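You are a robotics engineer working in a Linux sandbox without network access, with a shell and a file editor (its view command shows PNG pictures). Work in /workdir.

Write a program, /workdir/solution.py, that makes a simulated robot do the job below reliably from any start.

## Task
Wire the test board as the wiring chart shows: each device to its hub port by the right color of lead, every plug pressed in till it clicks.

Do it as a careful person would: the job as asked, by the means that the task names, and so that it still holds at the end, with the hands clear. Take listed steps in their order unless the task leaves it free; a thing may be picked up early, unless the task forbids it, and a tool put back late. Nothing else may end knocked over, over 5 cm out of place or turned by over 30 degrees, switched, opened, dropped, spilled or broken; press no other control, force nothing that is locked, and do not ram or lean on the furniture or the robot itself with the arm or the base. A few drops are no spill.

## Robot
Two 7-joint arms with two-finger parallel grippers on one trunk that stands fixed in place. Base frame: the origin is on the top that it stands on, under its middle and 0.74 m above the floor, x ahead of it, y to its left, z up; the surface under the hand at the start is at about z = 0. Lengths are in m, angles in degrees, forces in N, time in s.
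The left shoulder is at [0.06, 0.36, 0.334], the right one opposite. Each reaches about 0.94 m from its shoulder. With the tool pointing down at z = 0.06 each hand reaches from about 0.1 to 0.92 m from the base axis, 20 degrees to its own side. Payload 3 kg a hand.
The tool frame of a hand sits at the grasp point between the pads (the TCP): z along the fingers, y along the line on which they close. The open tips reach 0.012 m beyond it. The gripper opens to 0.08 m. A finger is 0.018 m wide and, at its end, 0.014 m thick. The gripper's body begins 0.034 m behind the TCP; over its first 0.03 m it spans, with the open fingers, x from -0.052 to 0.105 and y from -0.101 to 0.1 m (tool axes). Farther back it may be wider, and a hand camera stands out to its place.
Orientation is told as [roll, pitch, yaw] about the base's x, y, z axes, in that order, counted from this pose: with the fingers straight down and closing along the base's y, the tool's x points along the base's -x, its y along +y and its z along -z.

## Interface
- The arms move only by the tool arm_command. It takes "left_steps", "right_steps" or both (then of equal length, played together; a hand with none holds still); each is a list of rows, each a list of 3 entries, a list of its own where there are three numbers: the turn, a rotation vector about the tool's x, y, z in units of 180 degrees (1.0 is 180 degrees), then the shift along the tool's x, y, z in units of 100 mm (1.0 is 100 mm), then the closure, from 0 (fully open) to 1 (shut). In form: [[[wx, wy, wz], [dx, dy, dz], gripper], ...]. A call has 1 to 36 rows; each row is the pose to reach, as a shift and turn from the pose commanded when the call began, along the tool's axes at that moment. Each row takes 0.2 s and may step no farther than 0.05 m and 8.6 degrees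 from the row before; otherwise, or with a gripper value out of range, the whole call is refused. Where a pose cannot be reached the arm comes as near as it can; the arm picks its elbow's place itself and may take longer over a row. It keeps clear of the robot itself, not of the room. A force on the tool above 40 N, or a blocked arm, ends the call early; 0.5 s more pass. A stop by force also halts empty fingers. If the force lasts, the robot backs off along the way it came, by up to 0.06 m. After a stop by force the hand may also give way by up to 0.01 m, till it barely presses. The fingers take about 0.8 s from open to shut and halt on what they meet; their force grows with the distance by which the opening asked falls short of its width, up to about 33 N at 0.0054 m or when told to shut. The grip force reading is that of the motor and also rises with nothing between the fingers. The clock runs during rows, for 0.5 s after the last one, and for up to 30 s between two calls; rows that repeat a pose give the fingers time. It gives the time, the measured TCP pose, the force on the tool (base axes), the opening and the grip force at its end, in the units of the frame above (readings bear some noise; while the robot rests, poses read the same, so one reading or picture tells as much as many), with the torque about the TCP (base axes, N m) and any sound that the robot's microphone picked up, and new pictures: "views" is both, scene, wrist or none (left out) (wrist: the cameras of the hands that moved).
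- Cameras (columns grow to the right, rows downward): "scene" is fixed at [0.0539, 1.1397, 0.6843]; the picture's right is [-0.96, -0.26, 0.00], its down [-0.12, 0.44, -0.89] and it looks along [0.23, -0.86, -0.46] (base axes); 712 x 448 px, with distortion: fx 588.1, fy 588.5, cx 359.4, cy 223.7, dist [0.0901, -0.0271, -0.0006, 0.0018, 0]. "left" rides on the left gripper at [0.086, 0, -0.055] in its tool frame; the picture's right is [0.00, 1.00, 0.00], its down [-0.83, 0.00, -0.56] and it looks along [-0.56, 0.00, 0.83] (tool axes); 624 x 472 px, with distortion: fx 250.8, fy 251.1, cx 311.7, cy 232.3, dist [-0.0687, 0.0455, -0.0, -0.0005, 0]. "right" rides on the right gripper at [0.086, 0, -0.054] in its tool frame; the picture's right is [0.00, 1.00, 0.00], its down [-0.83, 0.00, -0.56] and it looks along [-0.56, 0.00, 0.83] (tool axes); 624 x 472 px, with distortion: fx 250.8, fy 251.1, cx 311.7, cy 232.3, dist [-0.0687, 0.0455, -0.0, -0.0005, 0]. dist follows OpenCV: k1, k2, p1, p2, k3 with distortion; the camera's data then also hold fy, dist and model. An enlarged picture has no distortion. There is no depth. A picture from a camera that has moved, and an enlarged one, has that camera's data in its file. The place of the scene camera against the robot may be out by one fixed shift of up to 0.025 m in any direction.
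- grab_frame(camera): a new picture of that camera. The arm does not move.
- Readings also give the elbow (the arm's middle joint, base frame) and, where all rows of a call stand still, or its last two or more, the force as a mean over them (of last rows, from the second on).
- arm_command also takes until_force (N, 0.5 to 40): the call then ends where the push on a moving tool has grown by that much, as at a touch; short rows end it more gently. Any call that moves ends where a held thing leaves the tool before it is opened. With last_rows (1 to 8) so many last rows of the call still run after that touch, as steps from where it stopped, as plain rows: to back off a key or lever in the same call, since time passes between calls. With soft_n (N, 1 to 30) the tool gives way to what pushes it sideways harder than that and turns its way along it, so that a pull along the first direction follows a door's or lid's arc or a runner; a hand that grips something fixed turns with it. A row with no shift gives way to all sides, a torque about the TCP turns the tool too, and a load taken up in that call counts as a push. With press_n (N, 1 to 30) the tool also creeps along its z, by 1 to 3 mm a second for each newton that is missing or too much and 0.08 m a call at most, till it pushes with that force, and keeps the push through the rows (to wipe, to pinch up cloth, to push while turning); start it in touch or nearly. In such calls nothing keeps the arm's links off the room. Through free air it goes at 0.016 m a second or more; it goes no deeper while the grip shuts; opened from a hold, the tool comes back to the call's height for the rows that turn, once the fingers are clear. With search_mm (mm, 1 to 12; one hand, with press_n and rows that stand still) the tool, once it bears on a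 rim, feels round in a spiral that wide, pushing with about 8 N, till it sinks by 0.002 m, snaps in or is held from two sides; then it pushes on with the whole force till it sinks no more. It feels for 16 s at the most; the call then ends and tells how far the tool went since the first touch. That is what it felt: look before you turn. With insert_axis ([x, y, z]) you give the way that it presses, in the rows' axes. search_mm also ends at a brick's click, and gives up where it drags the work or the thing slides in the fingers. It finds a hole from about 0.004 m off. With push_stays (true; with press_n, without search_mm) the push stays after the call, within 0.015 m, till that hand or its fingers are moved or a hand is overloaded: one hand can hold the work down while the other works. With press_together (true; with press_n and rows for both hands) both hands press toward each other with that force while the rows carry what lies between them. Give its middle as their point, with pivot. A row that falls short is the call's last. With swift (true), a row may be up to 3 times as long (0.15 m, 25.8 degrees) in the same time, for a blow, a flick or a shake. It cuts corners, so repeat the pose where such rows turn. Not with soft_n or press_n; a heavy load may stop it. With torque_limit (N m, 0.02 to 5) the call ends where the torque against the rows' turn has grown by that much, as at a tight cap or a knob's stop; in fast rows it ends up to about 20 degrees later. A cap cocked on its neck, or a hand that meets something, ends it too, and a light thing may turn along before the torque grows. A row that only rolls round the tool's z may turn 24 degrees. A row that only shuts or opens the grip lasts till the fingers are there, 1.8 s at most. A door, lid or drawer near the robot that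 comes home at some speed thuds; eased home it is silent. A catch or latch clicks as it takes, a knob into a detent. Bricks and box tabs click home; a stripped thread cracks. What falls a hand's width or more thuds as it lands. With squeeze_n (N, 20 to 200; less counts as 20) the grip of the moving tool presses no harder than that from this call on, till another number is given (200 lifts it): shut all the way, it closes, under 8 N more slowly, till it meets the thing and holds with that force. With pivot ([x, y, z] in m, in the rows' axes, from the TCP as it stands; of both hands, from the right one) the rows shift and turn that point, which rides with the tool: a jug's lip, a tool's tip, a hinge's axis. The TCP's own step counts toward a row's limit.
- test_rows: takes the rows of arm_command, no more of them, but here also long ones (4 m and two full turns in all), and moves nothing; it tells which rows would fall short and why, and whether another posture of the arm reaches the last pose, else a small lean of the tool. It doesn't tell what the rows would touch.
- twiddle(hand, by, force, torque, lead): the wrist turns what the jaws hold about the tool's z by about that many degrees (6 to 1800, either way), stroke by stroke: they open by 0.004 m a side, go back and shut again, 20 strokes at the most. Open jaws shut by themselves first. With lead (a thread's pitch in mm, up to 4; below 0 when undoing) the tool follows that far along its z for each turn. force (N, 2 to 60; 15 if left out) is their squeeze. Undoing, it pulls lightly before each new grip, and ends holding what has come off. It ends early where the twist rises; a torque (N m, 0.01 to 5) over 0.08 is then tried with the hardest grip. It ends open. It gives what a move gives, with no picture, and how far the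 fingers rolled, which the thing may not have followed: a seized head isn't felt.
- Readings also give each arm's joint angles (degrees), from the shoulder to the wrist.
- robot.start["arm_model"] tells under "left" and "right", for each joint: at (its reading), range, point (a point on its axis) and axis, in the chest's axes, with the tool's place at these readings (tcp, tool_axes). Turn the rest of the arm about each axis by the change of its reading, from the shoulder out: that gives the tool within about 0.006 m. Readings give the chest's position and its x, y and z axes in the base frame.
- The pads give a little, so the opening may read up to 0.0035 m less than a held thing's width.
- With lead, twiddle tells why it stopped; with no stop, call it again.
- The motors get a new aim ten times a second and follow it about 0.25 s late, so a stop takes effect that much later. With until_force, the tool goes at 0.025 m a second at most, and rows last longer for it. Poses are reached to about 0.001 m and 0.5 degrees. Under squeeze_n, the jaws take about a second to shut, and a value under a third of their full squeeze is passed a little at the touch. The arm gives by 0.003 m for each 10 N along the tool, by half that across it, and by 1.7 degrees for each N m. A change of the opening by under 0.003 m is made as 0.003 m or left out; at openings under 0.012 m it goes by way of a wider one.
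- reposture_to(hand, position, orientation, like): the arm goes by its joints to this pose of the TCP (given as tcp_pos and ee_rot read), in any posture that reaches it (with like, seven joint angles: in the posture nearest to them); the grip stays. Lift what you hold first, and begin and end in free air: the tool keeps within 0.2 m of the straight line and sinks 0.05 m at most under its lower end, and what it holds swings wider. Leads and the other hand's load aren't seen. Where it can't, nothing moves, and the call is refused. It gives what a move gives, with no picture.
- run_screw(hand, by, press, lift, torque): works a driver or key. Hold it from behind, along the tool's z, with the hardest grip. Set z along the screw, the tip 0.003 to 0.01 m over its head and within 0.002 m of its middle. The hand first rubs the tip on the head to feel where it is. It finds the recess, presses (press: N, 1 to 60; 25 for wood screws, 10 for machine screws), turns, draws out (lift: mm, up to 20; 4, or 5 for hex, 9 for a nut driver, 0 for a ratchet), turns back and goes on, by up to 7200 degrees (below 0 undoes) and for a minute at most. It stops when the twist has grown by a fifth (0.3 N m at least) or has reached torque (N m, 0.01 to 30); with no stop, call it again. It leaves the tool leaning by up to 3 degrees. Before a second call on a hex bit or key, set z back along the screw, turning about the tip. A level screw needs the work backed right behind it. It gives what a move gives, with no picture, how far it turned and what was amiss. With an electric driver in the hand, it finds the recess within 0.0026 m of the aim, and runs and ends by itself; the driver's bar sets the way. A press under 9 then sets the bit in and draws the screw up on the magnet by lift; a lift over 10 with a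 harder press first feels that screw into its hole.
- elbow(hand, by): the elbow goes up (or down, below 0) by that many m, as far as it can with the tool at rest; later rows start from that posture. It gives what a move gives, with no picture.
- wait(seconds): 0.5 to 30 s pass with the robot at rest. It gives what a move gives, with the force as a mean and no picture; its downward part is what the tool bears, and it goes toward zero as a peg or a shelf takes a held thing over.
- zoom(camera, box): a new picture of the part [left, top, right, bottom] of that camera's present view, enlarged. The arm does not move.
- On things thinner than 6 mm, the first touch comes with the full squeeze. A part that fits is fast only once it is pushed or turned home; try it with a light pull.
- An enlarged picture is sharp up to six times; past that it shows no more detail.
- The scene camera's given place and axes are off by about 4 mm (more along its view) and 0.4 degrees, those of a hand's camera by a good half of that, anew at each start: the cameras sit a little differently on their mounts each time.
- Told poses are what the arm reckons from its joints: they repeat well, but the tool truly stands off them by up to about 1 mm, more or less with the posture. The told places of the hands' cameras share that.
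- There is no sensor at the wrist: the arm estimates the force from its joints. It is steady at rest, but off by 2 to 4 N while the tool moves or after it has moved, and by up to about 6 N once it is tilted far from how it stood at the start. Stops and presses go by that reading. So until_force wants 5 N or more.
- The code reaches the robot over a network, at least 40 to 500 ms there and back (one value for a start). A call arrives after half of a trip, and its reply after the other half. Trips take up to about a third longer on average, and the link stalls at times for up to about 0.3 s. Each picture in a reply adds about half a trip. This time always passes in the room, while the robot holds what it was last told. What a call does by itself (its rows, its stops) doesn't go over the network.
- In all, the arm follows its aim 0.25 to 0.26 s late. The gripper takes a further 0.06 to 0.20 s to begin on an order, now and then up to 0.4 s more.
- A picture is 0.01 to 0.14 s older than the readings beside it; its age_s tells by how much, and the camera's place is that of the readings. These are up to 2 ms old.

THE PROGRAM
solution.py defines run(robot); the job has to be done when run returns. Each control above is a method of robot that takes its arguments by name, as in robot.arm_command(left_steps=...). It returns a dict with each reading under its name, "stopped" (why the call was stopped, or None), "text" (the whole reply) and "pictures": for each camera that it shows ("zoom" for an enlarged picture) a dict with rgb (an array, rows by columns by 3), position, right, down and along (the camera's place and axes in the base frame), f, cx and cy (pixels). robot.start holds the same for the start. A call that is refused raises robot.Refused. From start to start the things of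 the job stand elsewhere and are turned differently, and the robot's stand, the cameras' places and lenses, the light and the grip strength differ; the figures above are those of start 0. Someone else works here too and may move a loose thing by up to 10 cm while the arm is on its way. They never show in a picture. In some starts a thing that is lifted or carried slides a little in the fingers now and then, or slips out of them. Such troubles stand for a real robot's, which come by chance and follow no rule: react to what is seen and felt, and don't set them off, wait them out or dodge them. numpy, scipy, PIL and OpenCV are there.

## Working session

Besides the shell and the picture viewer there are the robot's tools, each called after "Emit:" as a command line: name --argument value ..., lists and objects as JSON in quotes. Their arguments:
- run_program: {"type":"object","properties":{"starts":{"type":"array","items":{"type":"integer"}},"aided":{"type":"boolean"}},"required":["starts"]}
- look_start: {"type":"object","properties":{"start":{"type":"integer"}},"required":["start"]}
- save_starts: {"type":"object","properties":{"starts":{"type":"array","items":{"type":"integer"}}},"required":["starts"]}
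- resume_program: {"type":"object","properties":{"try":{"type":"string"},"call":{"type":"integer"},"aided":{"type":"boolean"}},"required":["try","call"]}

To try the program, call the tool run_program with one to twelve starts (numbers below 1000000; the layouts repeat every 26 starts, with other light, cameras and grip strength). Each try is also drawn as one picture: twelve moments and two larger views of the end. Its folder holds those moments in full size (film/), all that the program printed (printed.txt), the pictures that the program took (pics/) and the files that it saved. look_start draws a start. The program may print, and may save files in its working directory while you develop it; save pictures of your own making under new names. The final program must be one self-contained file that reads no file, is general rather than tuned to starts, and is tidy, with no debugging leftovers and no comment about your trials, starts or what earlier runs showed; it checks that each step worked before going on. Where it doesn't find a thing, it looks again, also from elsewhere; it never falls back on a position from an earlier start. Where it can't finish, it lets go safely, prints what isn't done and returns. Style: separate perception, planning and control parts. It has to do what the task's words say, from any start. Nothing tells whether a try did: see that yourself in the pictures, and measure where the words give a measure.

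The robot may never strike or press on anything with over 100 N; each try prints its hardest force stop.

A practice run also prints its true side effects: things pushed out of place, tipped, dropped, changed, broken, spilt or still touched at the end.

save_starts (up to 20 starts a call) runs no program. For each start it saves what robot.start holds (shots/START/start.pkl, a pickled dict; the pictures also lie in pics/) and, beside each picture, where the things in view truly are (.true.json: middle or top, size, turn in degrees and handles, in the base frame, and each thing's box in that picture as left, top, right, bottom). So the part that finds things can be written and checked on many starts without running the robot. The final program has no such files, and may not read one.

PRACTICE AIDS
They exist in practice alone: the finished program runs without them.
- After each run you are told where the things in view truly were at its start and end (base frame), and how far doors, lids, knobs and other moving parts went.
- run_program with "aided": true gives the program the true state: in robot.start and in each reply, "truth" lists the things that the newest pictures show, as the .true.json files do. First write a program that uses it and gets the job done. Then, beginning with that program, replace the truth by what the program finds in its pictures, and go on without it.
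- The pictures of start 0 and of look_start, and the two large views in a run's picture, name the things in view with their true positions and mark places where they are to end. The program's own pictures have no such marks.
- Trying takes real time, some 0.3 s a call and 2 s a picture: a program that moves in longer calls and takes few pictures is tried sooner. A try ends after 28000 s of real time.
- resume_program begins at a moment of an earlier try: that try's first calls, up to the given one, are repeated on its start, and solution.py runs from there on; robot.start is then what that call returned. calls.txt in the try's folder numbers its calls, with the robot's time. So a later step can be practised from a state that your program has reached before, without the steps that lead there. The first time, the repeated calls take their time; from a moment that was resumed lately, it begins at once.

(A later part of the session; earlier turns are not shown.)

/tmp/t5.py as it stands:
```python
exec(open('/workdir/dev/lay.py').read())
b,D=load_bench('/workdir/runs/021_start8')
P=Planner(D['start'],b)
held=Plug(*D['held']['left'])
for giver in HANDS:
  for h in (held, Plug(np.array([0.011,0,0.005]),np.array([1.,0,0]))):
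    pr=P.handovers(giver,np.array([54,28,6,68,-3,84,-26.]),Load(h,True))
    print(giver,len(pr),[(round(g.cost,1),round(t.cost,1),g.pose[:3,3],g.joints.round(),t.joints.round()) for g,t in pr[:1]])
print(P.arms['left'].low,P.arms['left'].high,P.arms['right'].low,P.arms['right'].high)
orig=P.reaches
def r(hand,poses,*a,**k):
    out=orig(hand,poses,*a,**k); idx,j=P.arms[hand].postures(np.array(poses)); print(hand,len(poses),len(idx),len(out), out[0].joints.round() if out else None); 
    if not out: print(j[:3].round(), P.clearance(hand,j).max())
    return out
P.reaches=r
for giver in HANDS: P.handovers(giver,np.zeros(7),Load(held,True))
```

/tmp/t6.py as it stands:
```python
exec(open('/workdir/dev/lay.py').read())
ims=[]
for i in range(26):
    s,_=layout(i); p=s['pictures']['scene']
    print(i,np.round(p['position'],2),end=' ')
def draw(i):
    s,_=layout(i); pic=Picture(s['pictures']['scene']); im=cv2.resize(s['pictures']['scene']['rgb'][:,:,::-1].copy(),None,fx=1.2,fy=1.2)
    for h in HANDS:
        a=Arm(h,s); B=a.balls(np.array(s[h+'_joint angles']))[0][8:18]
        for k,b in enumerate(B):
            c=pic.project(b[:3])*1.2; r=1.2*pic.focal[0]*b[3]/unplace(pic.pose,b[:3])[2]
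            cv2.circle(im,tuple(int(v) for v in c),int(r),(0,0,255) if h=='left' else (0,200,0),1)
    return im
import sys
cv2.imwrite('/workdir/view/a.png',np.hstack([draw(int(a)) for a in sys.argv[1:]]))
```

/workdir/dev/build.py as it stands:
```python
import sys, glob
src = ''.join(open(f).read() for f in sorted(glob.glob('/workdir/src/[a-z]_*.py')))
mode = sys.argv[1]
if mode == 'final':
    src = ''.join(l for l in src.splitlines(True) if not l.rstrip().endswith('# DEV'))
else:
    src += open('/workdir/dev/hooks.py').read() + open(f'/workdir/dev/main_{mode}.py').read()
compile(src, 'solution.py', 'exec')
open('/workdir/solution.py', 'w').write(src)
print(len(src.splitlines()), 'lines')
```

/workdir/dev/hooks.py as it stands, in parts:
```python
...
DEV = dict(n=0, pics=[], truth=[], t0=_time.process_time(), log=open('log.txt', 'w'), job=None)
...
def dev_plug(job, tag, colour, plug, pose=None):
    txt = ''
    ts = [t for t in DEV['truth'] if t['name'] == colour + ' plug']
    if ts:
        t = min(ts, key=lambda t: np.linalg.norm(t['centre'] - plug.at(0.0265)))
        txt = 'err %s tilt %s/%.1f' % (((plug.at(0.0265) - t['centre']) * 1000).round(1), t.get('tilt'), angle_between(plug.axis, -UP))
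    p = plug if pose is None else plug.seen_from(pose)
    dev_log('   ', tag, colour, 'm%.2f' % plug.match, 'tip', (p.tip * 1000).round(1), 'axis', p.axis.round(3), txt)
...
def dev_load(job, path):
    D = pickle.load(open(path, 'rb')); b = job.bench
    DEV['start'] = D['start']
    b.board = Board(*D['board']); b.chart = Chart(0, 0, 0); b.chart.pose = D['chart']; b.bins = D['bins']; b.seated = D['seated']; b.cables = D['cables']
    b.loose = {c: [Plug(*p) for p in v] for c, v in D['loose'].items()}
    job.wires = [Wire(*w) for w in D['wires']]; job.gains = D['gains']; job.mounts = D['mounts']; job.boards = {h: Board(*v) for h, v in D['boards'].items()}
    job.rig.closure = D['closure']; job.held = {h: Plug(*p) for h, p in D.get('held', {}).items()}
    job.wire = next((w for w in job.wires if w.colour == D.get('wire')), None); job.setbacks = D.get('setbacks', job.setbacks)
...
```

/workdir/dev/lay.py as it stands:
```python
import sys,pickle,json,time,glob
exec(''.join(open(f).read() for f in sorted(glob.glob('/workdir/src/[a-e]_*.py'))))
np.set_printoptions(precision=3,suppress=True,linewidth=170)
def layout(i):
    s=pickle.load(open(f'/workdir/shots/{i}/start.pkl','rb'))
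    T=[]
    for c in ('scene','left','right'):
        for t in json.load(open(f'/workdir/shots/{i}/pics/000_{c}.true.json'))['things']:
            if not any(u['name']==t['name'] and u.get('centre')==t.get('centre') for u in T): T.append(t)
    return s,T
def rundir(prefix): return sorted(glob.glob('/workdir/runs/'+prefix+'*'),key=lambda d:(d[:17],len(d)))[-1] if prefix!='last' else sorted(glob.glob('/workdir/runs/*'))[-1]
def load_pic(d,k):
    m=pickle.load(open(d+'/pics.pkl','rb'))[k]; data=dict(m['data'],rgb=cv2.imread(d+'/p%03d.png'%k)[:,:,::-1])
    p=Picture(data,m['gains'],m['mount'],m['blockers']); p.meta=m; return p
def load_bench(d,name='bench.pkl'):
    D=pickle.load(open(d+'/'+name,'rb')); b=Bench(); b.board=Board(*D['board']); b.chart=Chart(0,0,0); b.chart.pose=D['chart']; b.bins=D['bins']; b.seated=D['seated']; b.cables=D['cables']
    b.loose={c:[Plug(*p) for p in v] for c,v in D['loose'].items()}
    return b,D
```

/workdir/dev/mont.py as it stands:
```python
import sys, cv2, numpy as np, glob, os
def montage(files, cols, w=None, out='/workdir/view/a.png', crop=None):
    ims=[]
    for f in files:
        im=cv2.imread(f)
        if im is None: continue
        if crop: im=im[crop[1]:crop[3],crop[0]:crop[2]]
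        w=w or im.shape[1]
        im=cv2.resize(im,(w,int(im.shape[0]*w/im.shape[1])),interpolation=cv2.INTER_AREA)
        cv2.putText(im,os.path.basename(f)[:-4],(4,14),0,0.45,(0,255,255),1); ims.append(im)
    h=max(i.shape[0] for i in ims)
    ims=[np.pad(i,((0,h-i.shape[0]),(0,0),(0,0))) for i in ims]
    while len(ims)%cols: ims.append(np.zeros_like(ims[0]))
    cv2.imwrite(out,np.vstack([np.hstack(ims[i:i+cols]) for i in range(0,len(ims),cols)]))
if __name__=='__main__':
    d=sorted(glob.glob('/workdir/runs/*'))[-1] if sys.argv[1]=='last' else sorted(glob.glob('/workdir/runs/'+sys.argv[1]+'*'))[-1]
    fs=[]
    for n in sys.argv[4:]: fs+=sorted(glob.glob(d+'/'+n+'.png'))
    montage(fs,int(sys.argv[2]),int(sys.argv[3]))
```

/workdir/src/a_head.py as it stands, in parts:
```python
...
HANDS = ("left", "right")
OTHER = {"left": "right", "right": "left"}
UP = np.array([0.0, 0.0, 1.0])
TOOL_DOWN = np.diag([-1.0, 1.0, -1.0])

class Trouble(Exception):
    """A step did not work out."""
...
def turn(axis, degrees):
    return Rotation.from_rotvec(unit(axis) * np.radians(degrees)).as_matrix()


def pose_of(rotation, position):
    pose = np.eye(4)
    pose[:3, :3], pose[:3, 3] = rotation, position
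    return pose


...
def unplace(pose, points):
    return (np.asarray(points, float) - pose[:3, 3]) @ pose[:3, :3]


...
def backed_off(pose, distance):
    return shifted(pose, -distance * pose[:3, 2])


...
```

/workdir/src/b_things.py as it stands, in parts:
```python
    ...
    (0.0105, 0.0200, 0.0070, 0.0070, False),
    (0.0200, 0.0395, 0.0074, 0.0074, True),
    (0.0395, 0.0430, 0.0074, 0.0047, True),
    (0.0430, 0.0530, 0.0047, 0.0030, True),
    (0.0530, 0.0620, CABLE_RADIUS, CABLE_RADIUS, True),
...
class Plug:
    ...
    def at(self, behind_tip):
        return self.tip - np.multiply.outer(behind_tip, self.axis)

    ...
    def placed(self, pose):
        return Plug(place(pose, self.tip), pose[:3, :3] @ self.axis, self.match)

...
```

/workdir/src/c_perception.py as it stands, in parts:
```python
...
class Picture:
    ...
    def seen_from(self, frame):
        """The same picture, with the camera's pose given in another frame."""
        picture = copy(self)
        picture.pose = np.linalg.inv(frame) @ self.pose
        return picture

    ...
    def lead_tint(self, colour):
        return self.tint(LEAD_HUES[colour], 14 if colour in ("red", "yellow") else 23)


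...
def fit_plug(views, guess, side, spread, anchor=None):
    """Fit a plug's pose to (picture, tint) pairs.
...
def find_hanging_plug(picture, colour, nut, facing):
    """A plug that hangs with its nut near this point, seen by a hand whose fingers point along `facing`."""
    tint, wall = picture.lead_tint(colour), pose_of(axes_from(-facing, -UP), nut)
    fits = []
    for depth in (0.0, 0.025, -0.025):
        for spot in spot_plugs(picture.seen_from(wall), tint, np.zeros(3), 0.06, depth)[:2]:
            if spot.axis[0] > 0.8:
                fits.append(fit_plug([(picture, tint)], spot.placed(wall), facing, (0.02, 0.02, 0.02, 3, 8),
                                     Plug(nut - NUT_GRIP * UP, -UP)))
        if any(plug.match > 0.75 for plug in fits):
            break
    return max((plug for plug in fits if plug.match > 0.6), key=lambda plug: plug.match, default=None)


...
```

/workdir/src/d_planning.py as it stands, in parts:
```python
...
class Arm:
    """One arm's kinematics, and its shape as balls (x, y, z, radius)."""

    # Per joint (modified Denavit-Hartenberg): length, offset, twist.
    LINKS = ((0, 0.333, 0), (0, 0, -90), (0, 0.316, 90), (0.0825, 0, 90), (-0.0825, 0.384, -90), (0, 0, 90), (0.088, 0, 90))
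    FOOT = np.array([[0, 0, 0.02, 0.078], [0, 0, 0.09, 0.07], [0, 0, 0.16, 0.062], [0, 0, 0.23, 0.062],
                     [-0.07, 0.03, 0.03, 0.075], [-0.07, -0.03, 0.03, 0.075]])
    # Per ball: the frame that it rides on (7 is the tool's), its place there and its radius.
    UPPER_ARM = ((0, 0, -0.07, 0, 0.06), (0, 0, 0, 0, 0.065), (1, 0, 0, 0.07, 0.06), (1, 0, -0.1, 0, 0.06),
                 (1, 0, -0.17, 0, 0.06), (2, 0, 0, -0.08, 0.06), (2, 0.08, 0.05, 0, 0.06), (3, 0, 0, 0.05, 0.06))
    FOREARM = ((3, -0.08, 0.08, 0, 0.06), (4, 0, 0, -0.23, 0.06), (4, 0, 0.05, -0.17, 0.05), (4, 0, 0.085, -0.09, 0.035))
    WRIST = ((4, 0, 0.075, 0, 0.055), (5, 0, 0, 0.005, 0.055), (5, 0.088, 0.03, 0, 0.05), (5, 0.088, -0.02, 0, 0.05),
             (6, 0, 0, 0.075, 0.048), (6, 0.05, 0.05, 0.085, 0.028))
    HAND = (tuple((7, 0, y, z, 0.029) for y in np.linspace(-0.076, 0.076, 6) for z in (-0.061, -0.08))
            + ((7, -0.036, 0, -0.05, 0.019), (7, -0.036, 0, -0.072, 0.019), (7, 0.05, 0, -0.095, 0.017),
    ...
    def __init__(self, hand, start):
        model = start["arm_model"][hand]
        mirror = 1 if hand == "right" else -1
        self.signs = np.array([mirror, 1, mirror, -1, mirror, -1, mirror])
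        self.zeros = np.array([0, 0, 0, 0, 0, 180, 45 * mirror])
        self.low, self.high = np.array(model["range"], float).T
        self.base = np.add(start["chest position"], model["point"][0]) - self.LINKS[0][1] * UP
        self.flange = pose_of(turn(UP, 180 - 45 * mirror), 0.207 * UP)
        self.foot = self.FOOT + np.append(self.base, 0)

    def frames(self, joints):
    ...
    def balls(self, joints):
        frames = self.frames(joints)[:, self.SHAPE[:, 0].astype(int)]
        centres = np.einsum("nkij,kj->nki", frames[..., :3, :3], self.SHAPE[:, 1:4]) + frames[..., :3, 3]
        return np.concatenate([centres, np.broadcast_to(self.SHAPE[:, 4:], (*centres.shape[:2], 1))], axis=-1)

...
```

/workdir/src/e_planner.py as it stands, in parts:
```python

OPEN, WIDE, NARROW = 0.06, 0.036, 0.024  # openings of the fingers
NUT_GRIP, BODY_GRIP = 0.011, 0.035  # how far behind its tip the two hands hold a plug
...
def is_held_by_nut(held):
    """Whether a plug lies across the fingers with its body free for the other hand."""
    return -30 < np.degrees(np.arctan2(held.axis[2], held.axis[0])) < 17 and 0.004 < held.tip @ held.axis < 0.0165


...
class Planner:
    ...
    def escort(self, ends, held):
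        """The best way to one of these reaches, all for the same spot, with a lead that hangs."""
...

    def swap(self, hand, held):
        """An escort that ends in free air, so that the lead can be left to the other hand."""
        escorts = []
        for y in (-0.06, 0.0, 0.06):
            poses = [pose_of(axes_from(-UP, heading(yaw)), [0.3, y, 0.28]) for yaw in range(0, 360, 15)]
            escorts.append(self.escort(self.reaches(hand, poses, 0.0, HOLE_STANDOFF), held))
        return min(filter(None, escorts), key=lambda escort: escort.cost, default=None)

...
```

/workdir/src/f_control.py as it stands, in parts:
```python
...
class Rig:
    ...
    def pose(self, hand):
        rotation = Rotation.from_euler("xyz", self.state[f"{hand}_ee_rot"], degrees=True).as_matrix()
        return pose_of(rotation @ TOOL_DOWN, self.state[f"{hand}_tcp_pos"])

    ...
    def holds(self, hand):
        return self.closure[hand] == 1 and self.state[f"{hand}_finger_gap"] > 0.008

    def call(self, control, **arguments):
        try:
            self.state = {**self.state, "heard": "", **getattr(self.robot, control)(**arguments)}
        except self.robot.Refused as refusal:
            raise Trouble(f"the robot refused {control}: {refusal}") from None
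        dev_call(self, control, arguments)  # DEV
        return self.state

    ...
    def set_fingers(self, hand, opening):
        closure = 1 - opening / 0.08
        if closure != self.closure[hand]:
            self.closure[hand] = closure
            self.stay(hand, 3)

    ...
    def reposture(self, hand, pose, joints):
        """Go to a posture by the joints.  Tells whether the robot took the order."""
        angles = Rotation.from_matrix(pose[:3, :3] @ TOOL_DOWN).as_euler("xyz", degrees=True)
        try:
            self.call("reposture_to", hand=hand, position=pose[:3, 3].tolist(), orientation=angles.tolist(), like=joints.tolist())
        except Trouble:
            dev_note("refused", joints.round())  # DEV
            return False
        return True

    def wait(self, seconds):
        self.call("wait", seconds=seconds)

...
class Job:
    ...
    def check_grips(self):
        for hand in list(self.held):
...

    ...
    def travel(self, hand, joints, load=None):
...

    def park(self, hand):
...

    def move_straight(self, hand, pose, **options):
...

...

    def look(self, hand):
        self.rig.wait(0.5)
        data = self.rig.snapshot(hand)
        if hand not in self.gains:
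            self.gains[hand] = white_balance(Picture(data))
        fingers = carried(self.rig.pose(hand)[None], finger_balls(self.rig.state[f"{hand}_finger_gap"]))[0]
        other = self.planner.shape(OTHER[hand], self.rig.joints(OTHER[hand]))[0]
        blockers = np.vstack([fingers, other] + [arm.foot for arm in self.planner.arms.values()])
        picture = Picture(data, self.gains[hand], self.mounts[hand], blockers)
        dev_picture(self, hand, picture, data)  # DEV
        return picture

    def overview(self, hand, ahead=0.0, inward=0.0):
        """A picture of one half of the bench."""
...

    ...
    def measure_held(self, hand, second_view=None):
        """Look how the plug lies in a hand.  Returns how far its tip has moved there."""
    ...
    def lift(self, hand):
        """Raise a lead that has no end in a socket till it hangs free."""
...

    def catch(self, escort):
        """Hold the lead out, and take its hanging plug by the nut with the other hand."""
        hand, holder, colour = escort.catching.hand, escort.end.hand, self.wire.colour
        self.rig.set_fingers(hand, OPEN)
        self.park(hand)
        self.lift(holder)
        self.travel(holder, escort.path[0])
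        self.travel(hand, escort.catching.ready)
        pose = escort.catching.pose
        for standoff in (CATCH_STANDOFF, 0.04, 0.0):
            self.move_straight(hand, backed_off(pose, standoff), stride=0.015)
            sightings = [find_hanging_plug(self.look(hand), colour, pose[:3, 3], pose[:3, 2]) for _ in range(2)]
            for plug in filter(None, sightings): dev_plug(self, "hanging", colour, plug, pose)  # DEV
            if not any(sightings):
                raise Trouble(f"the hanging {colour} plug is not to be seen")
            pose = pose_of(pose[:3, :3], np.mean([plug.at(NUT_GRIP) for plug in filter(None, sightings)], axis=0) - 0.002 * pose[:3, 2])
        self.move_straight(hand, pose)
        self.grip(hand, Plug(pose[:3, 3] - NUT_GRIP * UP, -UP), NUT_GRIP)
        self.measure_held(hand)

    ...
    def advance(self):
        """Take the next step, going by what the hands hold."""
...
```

View /workdir/view/a.png

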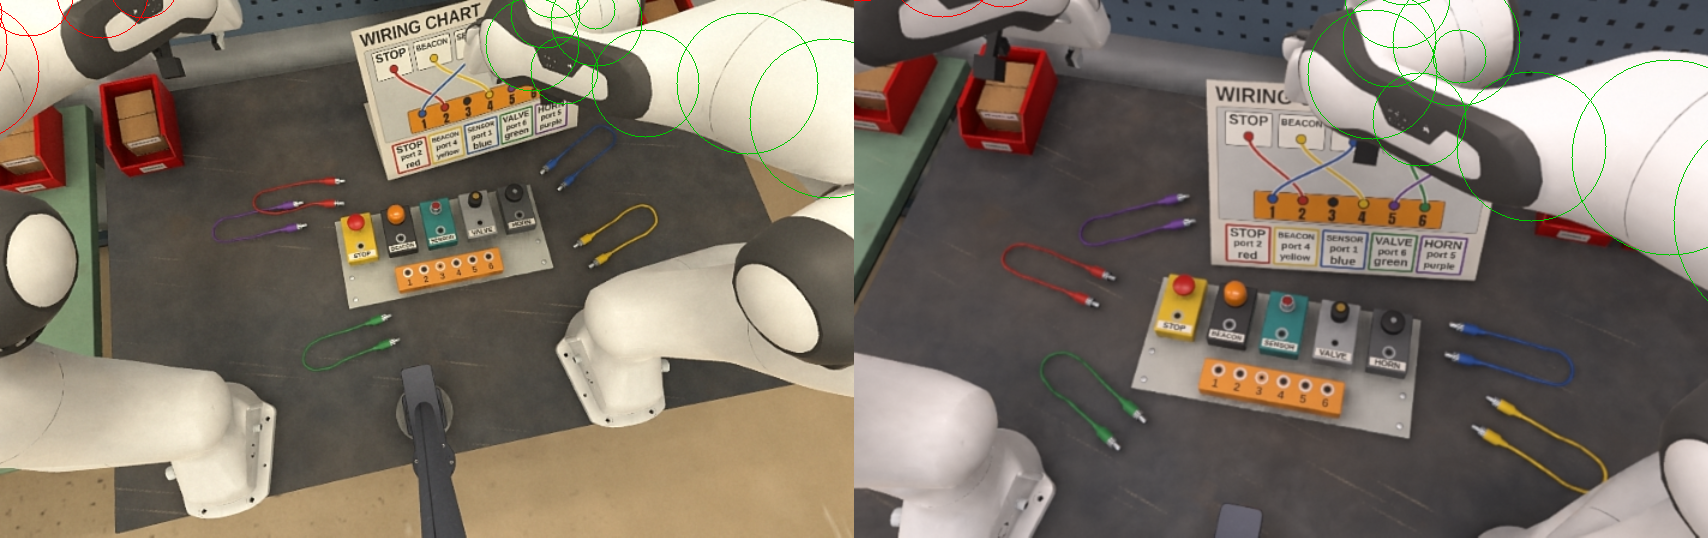

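```bash
cd /workdir && python3 - <<'EOF'
s=open('/workdir/src/d_planning.py').read()
s=s.replace('''                     [-0.07, 0.03, 0.03, 0.075], [-0.07, -0.03, 0.03, 0.075]])''','''                     [0.03, -0.07, 0.03, 0.075], [-0.03, -0.07, 0.03, 0.075],
                     [0.06, 0.04, 0.0, 0.035], [-0.06, 0.04, 0.0, 0.035]])''')
s=s.replace('''    """One arm's kinematics, and its shape as balls (x, y, z, radius)."""''','''    """One arm's kinematics, and its shape as balls (x, y, z, radius).  The left arm mirrors the right one."""''')
s=s.replace('''        self.foot = self.FOOT + np.append(self.base, 0)
''','''        self.foot = self.FOOT * [1, mirror, 1, 1] + np.append(self.base, 0)
        self.centres = self.SHAPE[:, 1:4] * np.where(np.isin(self.SHAPE[:, :1], (1, 3, 5)), [1, 1, mirror], [1, mirror, 1])
''')
s=s.replace("frames[..., :3, :3], self.SHAPE[:, 1:4])","frames[..., :3, :3], self.centres)")
open('/workdir/src/d_planning.py','w').write(s)
s=open('/tmp/t6.py').read()
s=s.replace("[0][8:18]","[0][8:18]; B=np.vstack([B,a.foot[[0,4,5,6,7]]])")
open('/tmp/t6.py','w').write(s)
EOF
python3 /tmp/t6.py 3 15 >/dev/null; python3 /tmp/t5.py | head -4 | cut -c1-200
```

```text
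left 95 [(np.float64(0.9), np.float64(0.1), array([ 0.32, -0.06,  0.48]), array([ 58., -31.,   0., 143.,  10.,  28., -15.]), array([ 25., -36.,   0., 137.,  47.,  82.,  82.]))]
left 94 [(np.float64(0.9), np.float64(0.1), array([ 0.32, -0.06,  0.48]), array([ 58., -32.,   0., 146.,  13.,  22., -16.]), array([ 26., -36.,   0., 137.,  46.,  82.,  83.]))]
right 97 [(np.float64(0.9), np.float64(0.1), array([0.32, 0.06, 0.48]), array([ 58., -31.,   0., 143.,  10.,  28., -14.]), array([ 25., -36.,   0., 137.,  47.,  82.,  82.]))]
right 94 [(np.float64(0.9), np.float64(0.1), array([0.32, 0.06, 0.48]), array([ 58., -32.,   0., 146.,  13.,  22., -16.]), array([ 26., -36.,   0., 137.,  46.,  82.,  83.]))]
```

View /workdir/view/a.png

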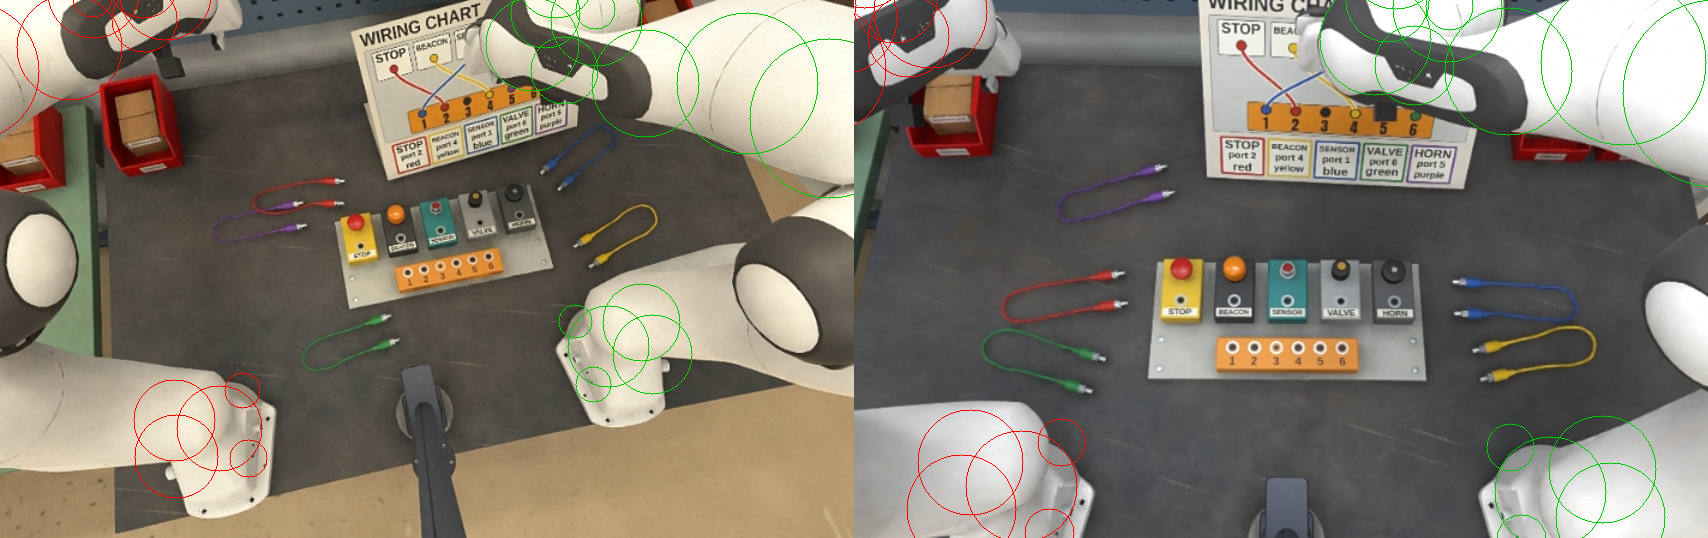

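```bash
cd /workdir && python3 - <<'EOF'
s=open('/workdir/src/d_planning.py').read()
s=s.replace('''                     [0.03, -0.07, 0.03, 0.075], [-0.03, -0.07, 0.03, 0.075],
                     [0.06, 0.04, 0.0, 0.035], [-0.06, 0.04, 0.0, 0.035]])''','''                     [-0.07, 0.03, 0.03, 0.075], [-0.07, -0.03, 0.03, 0.075]])''')
s=s.replace("self.FOOT * [1, mirror, 1, 1] +","self.FOOT +")
open('/workdir/src/d_planning.py','w').write(s)
EOF
cat > dev/main_x.py <<'EOF'
def dev_main(job):
    dev_load(job, '/workdir/runs/021_start8/bench.pkl')
    for k in range(4):
        job.advance()
    raise Trouble('end')
EOF
python3 dev/build.py x; tail -1 runs/021_start8/calls.txt
```

```text
1747 lines
62 107.1 s reposture_to
```

Emit:
resume_program --try "021_start8" --call 62 --aided true

```text
start 8: the program ran to its end; ended at 159 s after 39 calls; force stops 0; side effects: tb blue lead b is still touched; tb blue lead is still touched; picture: runs/022_start8/film.png
truly, at the start (base frame, m): red lead middle [0.362, 0.384, 0.004]; red plug middle [0.347, 0.285, 0.008], turned -175.0 degrees; red plug middle [0.397, 0.29, 0.008], turned 6.0 degrees; yellow lead middle [0.322, -0.376, 0.004]; yellow plug middle [0.262, -0.296, 0.008], turned 22.0 degrees; yellow plug middle [0.309, -0.277, 0.008], turned -158.0 degrees; blue lead middle [0.446, -0.399, 0.004]; blue plug middle [0.413, -0.304, 0.008], turned -176.0 degrees; blue plug middle [0.463, -0.3, 0.008], turned 5.0 degrees; green lead middle [0.264, 0.354, 0.004]; green plug middle [0.253, 0.255, 0.008], turned -172.0 degrees; green plug middle [0.303, 0.262, 0.008], turned 8.0 degrees; purple lead middle [0.432, 0.373, 0.004]; purple plug middle [0.451, 0.274, 0.008], turned 26.0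 degrees; purple plug middle [0.496, 0.296, 0.008], turned -154.0 degrees; wiring chart middle [0.557, -0.017, 0.133], turned -92.0 degrees
truly, at the end (base frame, m): red lead middle [0.362, 0.384, 0.004]; red plug middle [0.347, 0.285, 0.008], turned -175.0 degrees; yellow lead middle [0.322, -0.376, 0.004]; yellow plug middle [0.262, -0.296, 0.008], turned 22.0 degrees; yellow plug middle [0.309, -0.277, 0.008], turned -158.0 degrees; blue lead middle [0.313, 0.186, 0.372]; blue plug middle [0.323, 0.179, 0.203], turned 48.0 degrees; blue plug middle [0.305, 0.161, 0.453], turned -122.0 degrees; green lead middle [0.264, 0.354, 0.004]; green plug middle [0.253, 0.255, 0.008], turned -172.0 degrees; green plug middle [0.303, 0.262, 0.008], turned 8.0 degrees; purple lead middle [0.432, 0.373, 0.004]; wiring chart middle [0.557, -0.017, 0.133], turned -92.0 degrees
solution.py:1322: UserWarning: Gimbal lock detected. Setting third angle to zero since it is not possible to uniquely determine all angles.
  self.follow(hand, self.planner.route(hand, self.rig.joints(hand), joints, self.rig.joints(OTHER[hand]),
Not done: the hanging blue plug is not to be seen
calls 39 pics 10 cpu 6 seated 0
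```

```bash
cd /workdir && d=$(ls -d runs/* | tail -1) && cut -c1-200 $d/log.txt
```

```text
STEP call 0 t107 blue {'left': (array([10.8, -0.4,  7.1]), array([ 1.  , -0.  ,  0.07]))} {}
1 t112 rep l [0.365, -0.1299, 0.4514] [51, -10, 6, 120, 7, 46, -23] F [-0.9, 1.9, -1.5] gap 0.0139   
2 t113 rep l [0.3198, -0.0598, 0.4806] [57, -32, 1, 143, 11, 28, -15] F [-0.7, 3.0, 0.6] gap 0.0139   
3 t116 rep r [0.3278, -0.2551, 0.5494] [-2, -47, 0, 132, 33, 101, 48] F [2.6, -0.3, 3.2] gap 0.036   
4 t118 rep r [0.3497, -0.1247, 0.5407] [15, -34, 0, 128, 45, 94, 80] F [1.2, 0.2, 1.2] gap 0.036   
    pic 0 right call 6
    pic 1 left call 8
    held left blue m0.81 tip [13.1  0.   4.3] axis [ 1.    -0.014 -0.022] err [-1.2  1.2 -0.4] tilt 50/50.4
9 t122 arm r [0.344, -0.1095, 0.5195] [16, -34, 0, 133, 50, 92, 78] F [1.1, -0.4, 4.0] gap 0.036   
10 t124 arm r [0.3293, -0.0784, 0.4919] [17, -35, 5, 137, 53, 86, 78] F [4.4, -2.7, 2.4] gap 0.036 {'until_force': 10}  
11 t126 arm r [0.3295, -0.0789, 0.4922] [17, -35, 5, 137, 53, 86, 78] F [3.4, -2.3, 2.0] gap 0.0143   
12 t127 arm l [0.3198, -0.0602, 0.4803] [57, -31, 1, 143, 11, 28, -15] F [-1.2, 2.5, 1.5] gap 0.0357   
13 t129 arm l [0.2978, -0.0126, 0.5407] [56, -42, 0, 142, 10, 40, -14] F [-2.3, 1.7, 0.1] gap 0.0357   
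    pic 2 left call 15
    pic 3 right call 17
    held right blue m0.83 tip [ 0.7 -0.2 36.6] axis [-0.011 -0.001  1.   ] err [-0.7  1.4  0.9] tilt 50/49.6
STEP call 17 t131 blue {'right': (array([ 0.7, -0.2, 36.6]), array([-0.01, -0.  ,  1.  ]))} {}
18 t134 arm l [0.2979, -0.0125, 0.5404] [56, -42, 0, 142, 10, 40, -14] F [-2.5, 2.0, 0.3] gap 0.0598   
19 t137 rep l [0.3415, 0.4191, 0.5623] [-14, -52, 0, 131, 2, 90, -32] F [0.3, 0.4, -1.9] gap 0.0598   
20 t138 rep l [0.2725, 0.588, 0.5704] [-44, -40, -2, 120, -1, 100, -44] F [-0.2, 1.0, -2.1] gap 0.0598   
21 t141 rep r [0.3083, 0.124, 0.467] [56, -3, 3, 102, 8, 82, 18] F [-0.6, 0.5, 3.1] gap 0.0143   
22 t142 rep r [0.3053, 0.1613, 0.4627] [59, 3, 6, 96, 0, 82, 5] F [2.8, -1.3, 1.8] gap 0.0143   
23 t145 rep l [0.3362, 0.3648, 0.3092] [-24, -12, -2, 144, 31, 106, -126] F [-2.4, 2.5, 0.4] gap 0.0598   
24 t146 rep l [0.3652, 0.2633, 0.1906] [-13, 20, -1, 139, 48, 105, -165] F [-1.0, 2.5, -1.1] gap 0.0598   
25 t147 arm l [0.3651, 0.2647, 0.1895] [-13, 20, -1, 139, 48, 104, -164] F [0.2, 3.0, -2.3] gap 0.0598   
    pic 4 left call 27
    pic 5 left call 29
    hanging blue m0.87 tip [ 8.5 33.3 20. ] axis [0.995 0.085 0.061] err [  2.8 -10.7   2.8] tilt 5/6.0
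    hanging blue m0.89 tip [ 7.1 26.7 19.8] axis [0.992 0.094 0.087] err [-2.7 -6.5  4.2] tilt 5/7.4
30 t152 arm l [0.3619, 0.1998, 0.1937] [-9, 18, 4, 142, 57, 100, -163] F [0.2, 2.9, 2.1] gap 0.0598   
    pic 6 left call 32
    pic 7 left call 34
    hanging blue m0.63 tip [-41.9 -37.7  31. ] axis [0.959 0.258 0.121] err [-30.8 -35.4  56.4] tilt 1/16.6
35 t157 arm l [0.2927, 0.1618, 0.2453] [-6, 0, 7, 157, 63, 101, -160] F [-2.0, 2.0, -2.0] gap 0.0598   
    pic 8 left call 37
    pic 9 left call 39
```

```bash
cd /workdir && python3 dev/mont.py 022_start8 3 520 p004 p005 p006 p007 p008 p009
```

```text
(no output)
```

View /workdir/view/a.png

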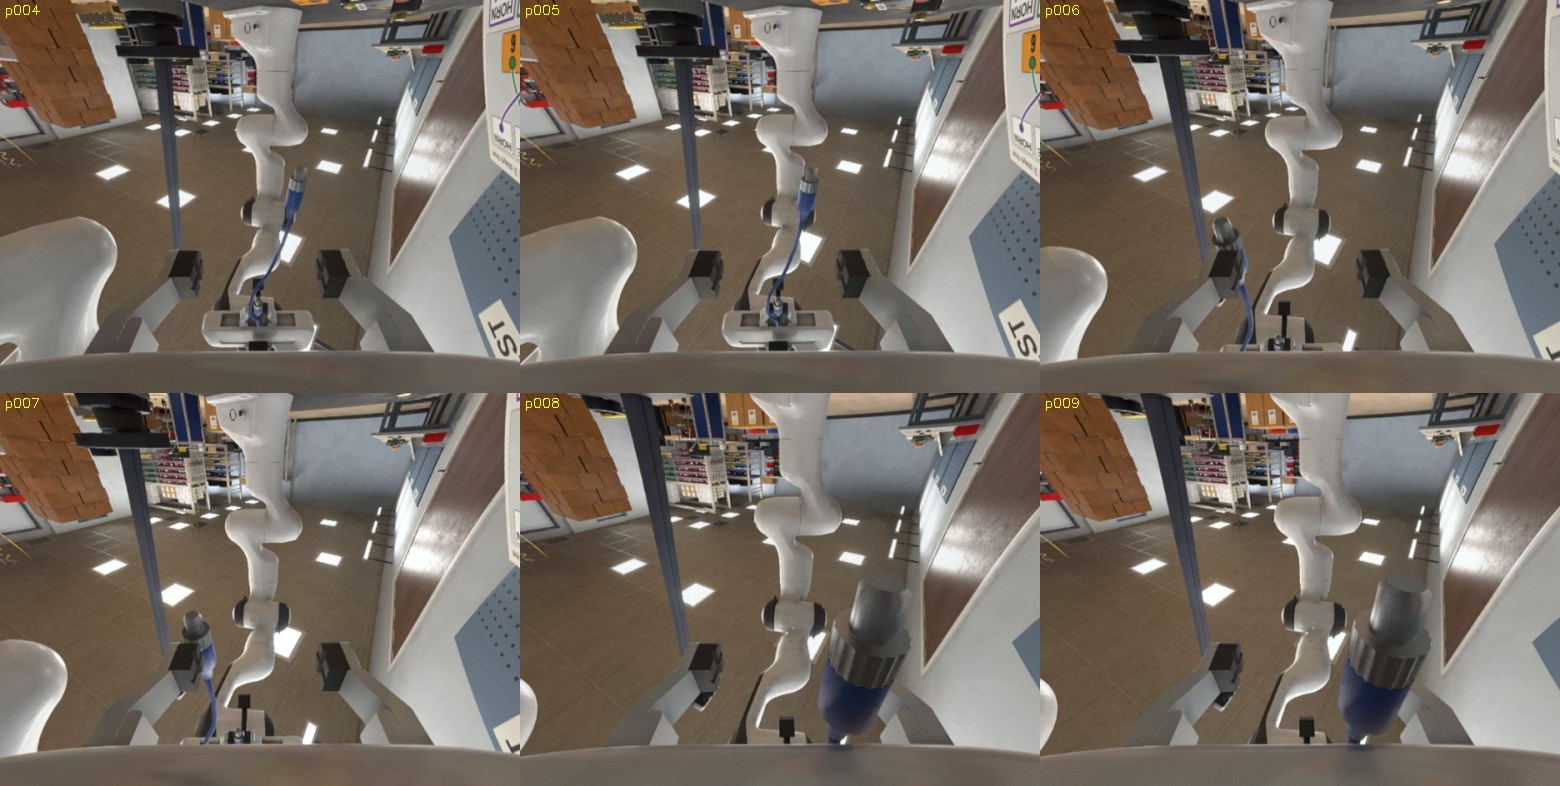

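```bash
cd /workdir && cat > /tmp/t7.py <<'EOF'
exec(open('/workdir/dev/lay.py').read())
cases=[('015_start8',[15,14],'green',0),('015_start8',[17,16],'green',1),('022_start8',[1,0],'blue',0),('022_start8',[3,2],'blue',1),('015_start8',[13],'green',0),('015_start8',[18],'green',1),('015_start8',[19],'green',1),('021_start8',[2],'blue',0)]
base=PLUG_PARTS
for dr,back in ((0,0),(-0.0003,0),(-0.0005,0),(-0.0003,-0.001),(-0.0003,0.001)):
    PLUG_PARTS=tuple((a+(back if a>0.03 else 0),b_+(back if b_>0.03 else 0),r0+dr*c,r1+dr*c,c) for a,b_,r0,r1,c in base)
    print('dr',dr,back)
    for run,ks,col,up in cases:
        d='/workdir/runs/'+run; pics=[load_pic(d,k) for k in ks]; pose=pics[0].meta['pose']
        exp=(Plug(np.array([0,0,0.036]),UP) if up else Plug(np.array([0.012,0,0.005]),np.array([1.,0,0]))).placed(pose)
        side=np.cross(pose[:3,1],exp.axis); out=[]
        for ps in ([pics,pics[:1]] if len(pics)>1 else [pics]):
            f=fit_plug([(p,p.lead_tint(col)) for p in ps],exp,side,(0.005,0.0003,0.005,6,0.5)).seen_from(pose)
            out.append('%s %.0f m%.2f'%((f.tip[[0,2]]*1000).round(1),np.degrees(np.arctan2(f.axis[2],f.axis[0])),f.match))
        print('  ',run[:3],ks,' | '.join(out))
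EOF
python3 /tmp/t7.py
```

```text
dr 0 0
   015 [15, 14] [13.9  3.5] -2 m0.76 | [ 3.3 10.3] 0 m0.85
   015 [17, 16] [ 0.7 36.2] 91 m0.84 | [-2.4 38.9] 91 m0.96
   022 [1, 0] [13.2  4.2] -1 m0.80 | [6.4 8.6] 0 m0.88
   022 [3, 2] [ 0.6 36.6] 91 m0.83 | [ 0.3 38.1] 88 m0.96
   015 [13] [7.2 8.6] 4 m0.76
   015 [18] [-3.4 38.3] 89 m0.92
   015 [19] [-3.5 38.2] 89 m0.91
   021 [2] [6.8 9.6] 4 m0.74
dr -0.0003 0
   015 [15, 14] [14.   3.5] -2 m0.80 | [5.7 9. ] 0 m0.87
   015 [17, 16] [ 0.3 36.1] 92 m0.86 | [-0.2 36.8] 92 m0.96
   022 [1, 0] [13.1  4.2] -1 m0.83 | [9.4 6.8] 0 m0.88
   022 [3, 2] [ 0.5 36.4] 92 m0.83 | [ 1.9 36. ] 90 m0.96
   015 [13] [9.2 7.5] 5 m0.77
   015 [18] [-1.5 36.3] 90 m0.92
   015 [19] [-1.4 36.2] 90 m0.91
   021 [2] [8.3 8.7] 5 m0.75
dr -0.0005 0
   015 [15, 14] [13.9  3.6] -2 m0.82 | [7.2 8.2] 1 m0.87
   015 [17, 16] [ 0.2 36. ] 93 m0.86 | [ 1.3 35.4] 93 m0.96
   022 [1, 0] [13.1  4.1] -1 m0.84 | [11.4  5.7] 0 m0.88
   022 [3, 2] [ 0.3 36.3] 93 m0.84 | [ 3.1 34.6] 91 m0.95
   015 [13] [10.9  6.6] 5 m0.77
   015 [18] [ 0.1 35.1] 90 m0.92
   015 [19] [ 0.3 35. ] 90 m0.91
   021 [2] [9.6 8. ] 5 m0.75
dr -0.0003 -0.001
   015 [15, 14] [13.6  3.7] -2 m0.80 | [5.9 9. ] 1 m0.86
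   015 [17, 16] [-0.1 35.7] 94 m0.86 | [ 1.9 35.6] 90 m0.96
   022 [1, 0] [12.8  4.1] -1 m0.83 | [9.4 7. ] 1 m0.89
   022 [3, 2] [ 0.  36.1] 93 m0.83 | [ 3.8 34.8] 88 m0.95
   015 [13] [9.2 7.7] 5 m0.76
   015 [18] [ 0.3 35.1] 89 m0.92
   015 [19] [ 0.3 34.9] 89 m0.90
   021 [2] [8.5 8.8] 5 m0.75
dr -0.0003 0.001
   015 [15, 14] [14.2  3.3] -3 m0.79 | [5.5 8.9] -0 m0.86
   015 [17, 16] [ 0.8 36.4] 91 m0.85 | [-2.2 37.7] 94 m0.96
   022 [1, 0] [13.4  4.1] -1 m0.83 | [9.8 6.4] -1 m0.87
   022 [3, 2] [ 0.6 36.7] 91 m0.83 | [-0.1 37. ] 92 m0.95
   015 [13] [9.7 7.1] 4 m0.77
   015 [18] [-3.3 37.5] 91 m0.93
   015 [19] [-3.1 37.4] 91 m0.92
   021 [2] [8.5 8.5] 4 m0.75
```

```bash
cd /workdir && sed -i 's/(0.0200, 0.0395, 0.0074, 0.0074, True)/(0.0200, 0.0395, 0.0070, 0.0070, True)/; s/(0.0395, 0.0430, 0.0074, 0.0047, True)/(0.0395, 0.0430, 0.0070, 0.0043, True)/; s/(0.0430, 0.0530, 0.0047, 0.0030, True)/(0.0430, 0.0530, 0.0043, 0.0027, True)/' src/b_things.py && cat > dev/main_x.py <<'EOF'
def dev_main(job):
    dev_load(job, '/workdir/runs/022_start8/bench.pkl')
    rig = job.rig
    r = rig.robot.grab_frame(camera='left'); print([k for k in r], [k for k in r['pictures']['left']], r['text'][:300], r.get('time'), r['pictures']['left'].get('age_s'))
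    pose = rig.pose('left')
    for rep in range(6):
        P = []
        for k in range(9):
            r = rig.call('wait', seconds=0.5 + 0.04 * (k % 3)); t = r['truth']; t = t['things'] if isinstance(t, dict) else t
            P.append([r['time'], *unplace(pose, min([x['centre'] for x in t if x['name'] == 'blue plug'], key=lambda c: c[2]))])
        P = np.array(P)
        best = min(((np.linalg.lstsq(np.column_stack([np.ones(9), np.cos(2*np.pi*P[:, 0]/T), np.sin(2*np.pi*P[:, 0]/T)]), P[:, 1:], rcond=None), T) for T in np.arange(0.8, 1.25, 0.01)), key=lambda x: x[0][1].sum())
        c = best[0][0] * 1000
        print('t %.0f T %.2f centre' % (P[:, 0].mean(), best[1]), c[0].round(1), 'amp', np.hypot(c[1], c[2]).round(1), 'dt %.2f' % np.diff(P[:, 0]).mean())
    raise Trouble('end')
EOF
python3 dev/build.py x
```

```text
1757 lines
```

Emit:
resume_program --try "022_start8" --call 86 --aided true

```text
start 8: the program ran to its end; ended at 206 s after 55 calls; force stops 0; side effects: tb blue lead b is still touched; tb blue lead is still touched; picture: runs/023_start8/film.png
truly, at the start (base frame, m): red lead middle [0.362, 0.384, 0.004]; red plug middle [0.347, 0.285, 0.008], turned -175.0 degrees; red plug middle [0.397, 0.29, 0.008], turned 6.0 degrees; yellow lead middle [0.322, -0.376, 0.004]; yellow plug middle [0.262, -0.296, 0.008], turned 22.0 degrees; yellow plug middle [0.309, -0.277, 0.008], turned -158.0 degrees; blue lead middle [0.446, -0.399, 0.004]; blue plug middle [0.413, -0.304, 0.008], turned -176.0 degrees; blue plug middle [0.463, -0.3, 0.008], turned 5.0 degrees; green lead middle [0.264, 0.354, 0.004]; green plug middle [0.253, 0.255, 0.008], turned -172.0 degrees; green plug middle [0.303, 0.262, 0.008],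 turned 8.0 degrees; purple lead middle [0.432, 0.373, 0.004]; purple plug middle [0.451, 0.274, 0.008], turned 26.0 degrees; purple plug middle [0.496, 0.296, 0.008], turned -154.0 degrees; wiring chart middle [0.557, -0.017, 0.133], turned -92.0 degrees
truly, at the end (base frame, m): red lead middle [0.362, 0.384, 0.004]; red plug middle [0.347, 0.285, 0.008], turned -175.0 degrees; red plug middle [0.397, 0.29, 0.008], turned 6.0 degrees; yellow lead middle [0.322, -0.376, 0.004]; yellow plug middle [0.262, -0.296, 0.008], turned 22.0 degrees; yellow plug middle [0.309, -0.277, 0.008], turned -158.0 degrees; blue lead middle [0.315, 0.189, 0.373]; blue plug middle [0.328, 0.186, 0.204], turned 48.0 degrees; blue plug middle [0.305, 0.161, 0.453], turned -122.0 degrees; green lead middle [0.264, 0.354, 0.004]; green plug middle [0.253, 0.255, 0.008], turned -172.0 degrees; green plug middle [0.303, 0.262, 0.008], turned 8.0 degrees; purple lead middle [0.432, 0.373, 0.004]; purple plug middle [0.451, 0.274, 0.008], turned 26.0 degrees; purple plug middle [0.496, 0.296, 0.008], turned -154.0 degrees; wiring chart middle [0.557, -0.017, 0.133], turned -92.0 degrees
['stopped', 'text', 'taken', 'truth', 'pictures'] ['position', 'right', 'down', 'along', 'f', 'cx', 'cy', 'fy', 'dist', 'model', 'age_s', 'rgb'] taken None 0.033
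t 152 T 0.93 centre [-13.4   5.8  86. ] amp [ 0.4 21.3  6.9] dt 1.10
t 162 T 1.10 centre [2.9390e+08 4.4074e+09 8.0922e+08] amp [1.4335e+12 2.1497e+13 3.9471e+12] dt 1.10
t 172 T 1.10 centre [-2.4639e+08 -6.5634e+08 -4.4157e+09] amp [3.1961e+12 8.5139e+12 5.7279e+13] dt 1.10
t 182 T 0.90 centre [-12.8   5.6  84.9] amp [0.3 0.6 1.7] dt 1.11
t 192 T 1.07 centre [-13.7  -1.5  78.1] amp [1.3 7.7 9.6] dt 1.11
t 202 T 0.87 centre [-13.    5.4  85.5] amp [0.1 3.4 2.8] dt 1.11
Not done: end
calls 54 pics 0 cpu 0 seated 0
```

```bash
cd /workdir && python3 - <<'EOF'
s=open('/workdir/src/f_control.py').read()
i=s.index('    def catch(self'); j=s.index('    def swap(self')
s=s[:i]+'''    def watch_hanging(self, hand, pose):
        """The pose for taking a hanging plug, from looks at several moments of its swing."""
        nuts = []
        for pause in (0.5, 0.8, 1.1, 0.65, 0.95):
            plug = find_hanging_plug(self.look(hand, pause), self.wire.colour, pose[:3, 3], pose[:3, 2])
            if plug is not None:
                dev_plug(self, "hanging", self.wire.colour, plug, pose)  # DEV
                nuts.append(plug.at(NUT_GRIP))
            if len(nuts) == 3:
                break
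        if not nuts:
            raise Trouble(f"the hanging {self.wire.colour} plug is not to be seen")
        return pose_of(pose[:3, :3], np.mean(nuts, axis=0) - 0.002 * pose[:3, 2])

    def catch(self, escort):
        """Hold the lead out, and take its hanging plug by the nut with the other hand."""
        hand, holder, pose = escort.catching.hand, escort.end.hand, escort.catching.pose
        self.rig.set_fingers(hand, OPEN)
        self.park(hand)
        self.lift(holder)
        self.travel(holder, escort.path[0])
        self.travel(hand, escort.catching.ready)
        for calming in (12, 5, 8, 12):
            self.move_straight(hand, backed_off(pose, 0.045))
            self.rig.wait(calming)
            self.check_grips()
            pose = self.watch_hanging(hand, pose)
            self.move_straight(hand, pose, stride=0.015)
            self.rig.set_fingers(hand, 0.0)
            if self.rig.holds(hand):
                self.held[hand] = Plug(NUT_GRIP * SIDEWAYS + 0.002 * UP, SIDEWAYS)
                self.measure_held(hand)
                if is_held_by_nut(self.held[hand]) and abs(self.held[hand].at(NUT_GRIP)[2] - 0.002) < 0.007:
                    return
            self.held.pop(hand, None)
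            self.rig.set_fingers(hand, OPEN)
        raise Trouble(f"the {hand} hand cannot catch the hanging {self.wire.colour} plug")

'''+s[j:]
s=s.replace('''    def look(self, hand):
        self.rig.wait(0.5)
''','''    def look(self, hand, pause=0.5):
        self.rig.wait(pause)
''')
s=s.replace('''        angles = Rotation.from_matrix(pose[:3, :3] @ TOOL_DOWN).as_euler("xyz", degrees=True)
''','''        angles = roll_pitch_yaw(pose[:3, :3] @ TOOL_DOWN)
''')
s=s.replace("orientation=angles.tolist()","orientation=angles")
open('/workdir/src/f_control.py','w').write(s)
s=open('/workdir/src/a_head.py').read()
s=s.replace('''def pose_of(''','''def roll_pitch_yaw(rotation):
    """Turns about x, y and z that make up a rotation; sound also at a pitch of 90 degrees."""
    yaw = np.degrees(np.arctan2(rotation[1, 0], rotation[0, 0]))
    rest = turn(UP, -yaw) @ rotation
    roll, pitch = np.degrees([np.arctan2(-rest[1, 2], rest[1, 1]), np.arctan2(-rest[2, 0], rest[0, 0])])
    return [float(roll), float(pitch), float(yaw)]


def pose_of(''',1)
s=s.replace('''UP = np.array([0.0, 0.0, 1.0])
''','''SIDEWAYS, UP = np.array([1.0, 0.0, 0.0]), np.array([0.0, 0.0, 1.0])
''')
open('/workdir/src/a_head.py','w').write(s)
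s=open('/workdir/src/e_planner.py').read()
s=s.replace("OPEN, WIDE, NARROW = 0.06,","OPEN, WIDE, NARROW = 0.074,")
open('/workdir/src/e_planner.py','w').write(s)
s=open('/workdir/src/c_perception.py').read()
s=s.replace("return max((plug for plug in fits if plug.match > 0.6), key","return max((plug for plug in fits if plug.match > 0.7), key")
open('/workdir/src/c_perception.py','w').write(s)
EOF
python3 - <<'EOF'
exec(open('/workdir/dev/lay.py').read())
for e in ([10,90,30],[0,-90,0],[170,20,-100],[5,89.99,7]):
    R=Rotation.from_euler('xyz',e,degrees=True).as_matrix(); print(np.abs(Rotation.from_euler('xyz',roll_pitch_yaw(R),degrees=True).as_matrix()-R).max())
EOF
cat > dev/main_x.py <<'EOF'
def dev_main(job):
    dev_load(job, '/workdir/runs/022_start8/step017.pkl')
    for k in range(3):
        job.advance()
    job.park('left'); job.park('right')
    for h in HANDS: job.overview(h, -0.05, 0.25); job.park(h)
    raise Trouble('end')
EOF
python3 dev/build.py x
```

```text
3.3306690738754696e-16
0.0
0.0
2.220446049250313e-16
1775 lines
```

Emit:
resume_program --try "022_start8" --call 79 --aided true

```text
start 8: the program ran to its end; ended at 190 s after 32 calls; force stops 0; side effects: tb blue lead a is still touched; picture: runs/024_start8/film.png
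truly, at the start (base frame, m): red lead middle [0.362, 0.384, 0.004]; red plug middle [0.347, 0.285, 0.008], turned -175.0 degrees; red plug middle [0.397, 0.29, 0.008], turned 6.0 degrees; yellow lead middle [0.322, -0.376, 0.004]; yellow plug middle [0.262, -0.296, 0.008], turned 22.0 degrees; yellow plug middle [0.309, -0.277, 0.008], turned -158.0 degrees; blue lead middle [0.446, -0.399, 0.004]; blue plug middle [0.413, -0.304, 0.008], turned -176.0 degrees; blue plug middle [0.463, -0.3, 0.008], turned 5.0 degrees; green lead middle [0.264, 0.354, 0.004]; green plug middle [0.253, 0.255, 0.008], turned -172.0 degrees; green plug middle [0.303, 0.262, 0.008], turned 8.0 degrees; purple lead middle [0.432, 0.373, 0.004]; purple plug middle [0.451, 0.274, 0.008], turned 26.0 degrees; purple plug middle [0.496, 0.296, 0.008], turned -154.0 degrees; wiring chart middle [0.557, -0.017, 0.133], turned -92.0 degrees
truly, at the end (base frame, m): red lead middle [0.362, 0.384, 0.004]; red plug middle [0.347, 0.285, 0.008], turned -175.0 degrees; red plug middle [0.397, 0.29, 0.008], turned 6.0 degrees; yellow lead middle [0.322, -0.376, 0.004]; yellow plug middle [0.262, -0.296, 0.008], turned 22.0 degrees; yellow plug middle [0.309, -0.277, 0.008], turned -158.0 degrees; blue lead middle [0.276, 0.16, 0.162]; blue plug middle [0.327, 0.186, 0.204], turned 47.0 degrees; blue plug middle [0.261, 0.08, 0.05], turned -123.0 degrees; green lead middle [0.264, 0.354, 0.004]; green plug middle [0.253, 0.255, 0.008], turned -172.0 degrees; green plug middle [0.303, 0.262, 0.008], turned 8.0 degrees; purple lead middle [0.432, 0.373, 0.004]; purple plug middle [0.496, 0.296, 0.008], turned -154.0 degrees; wiring chart middle [0.557, -0.017, 0.133], turned -92.0 degrees
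Not done: the right hand fell short of its aim: None
calls 32 pics 5 cpu 5 seated 1
```

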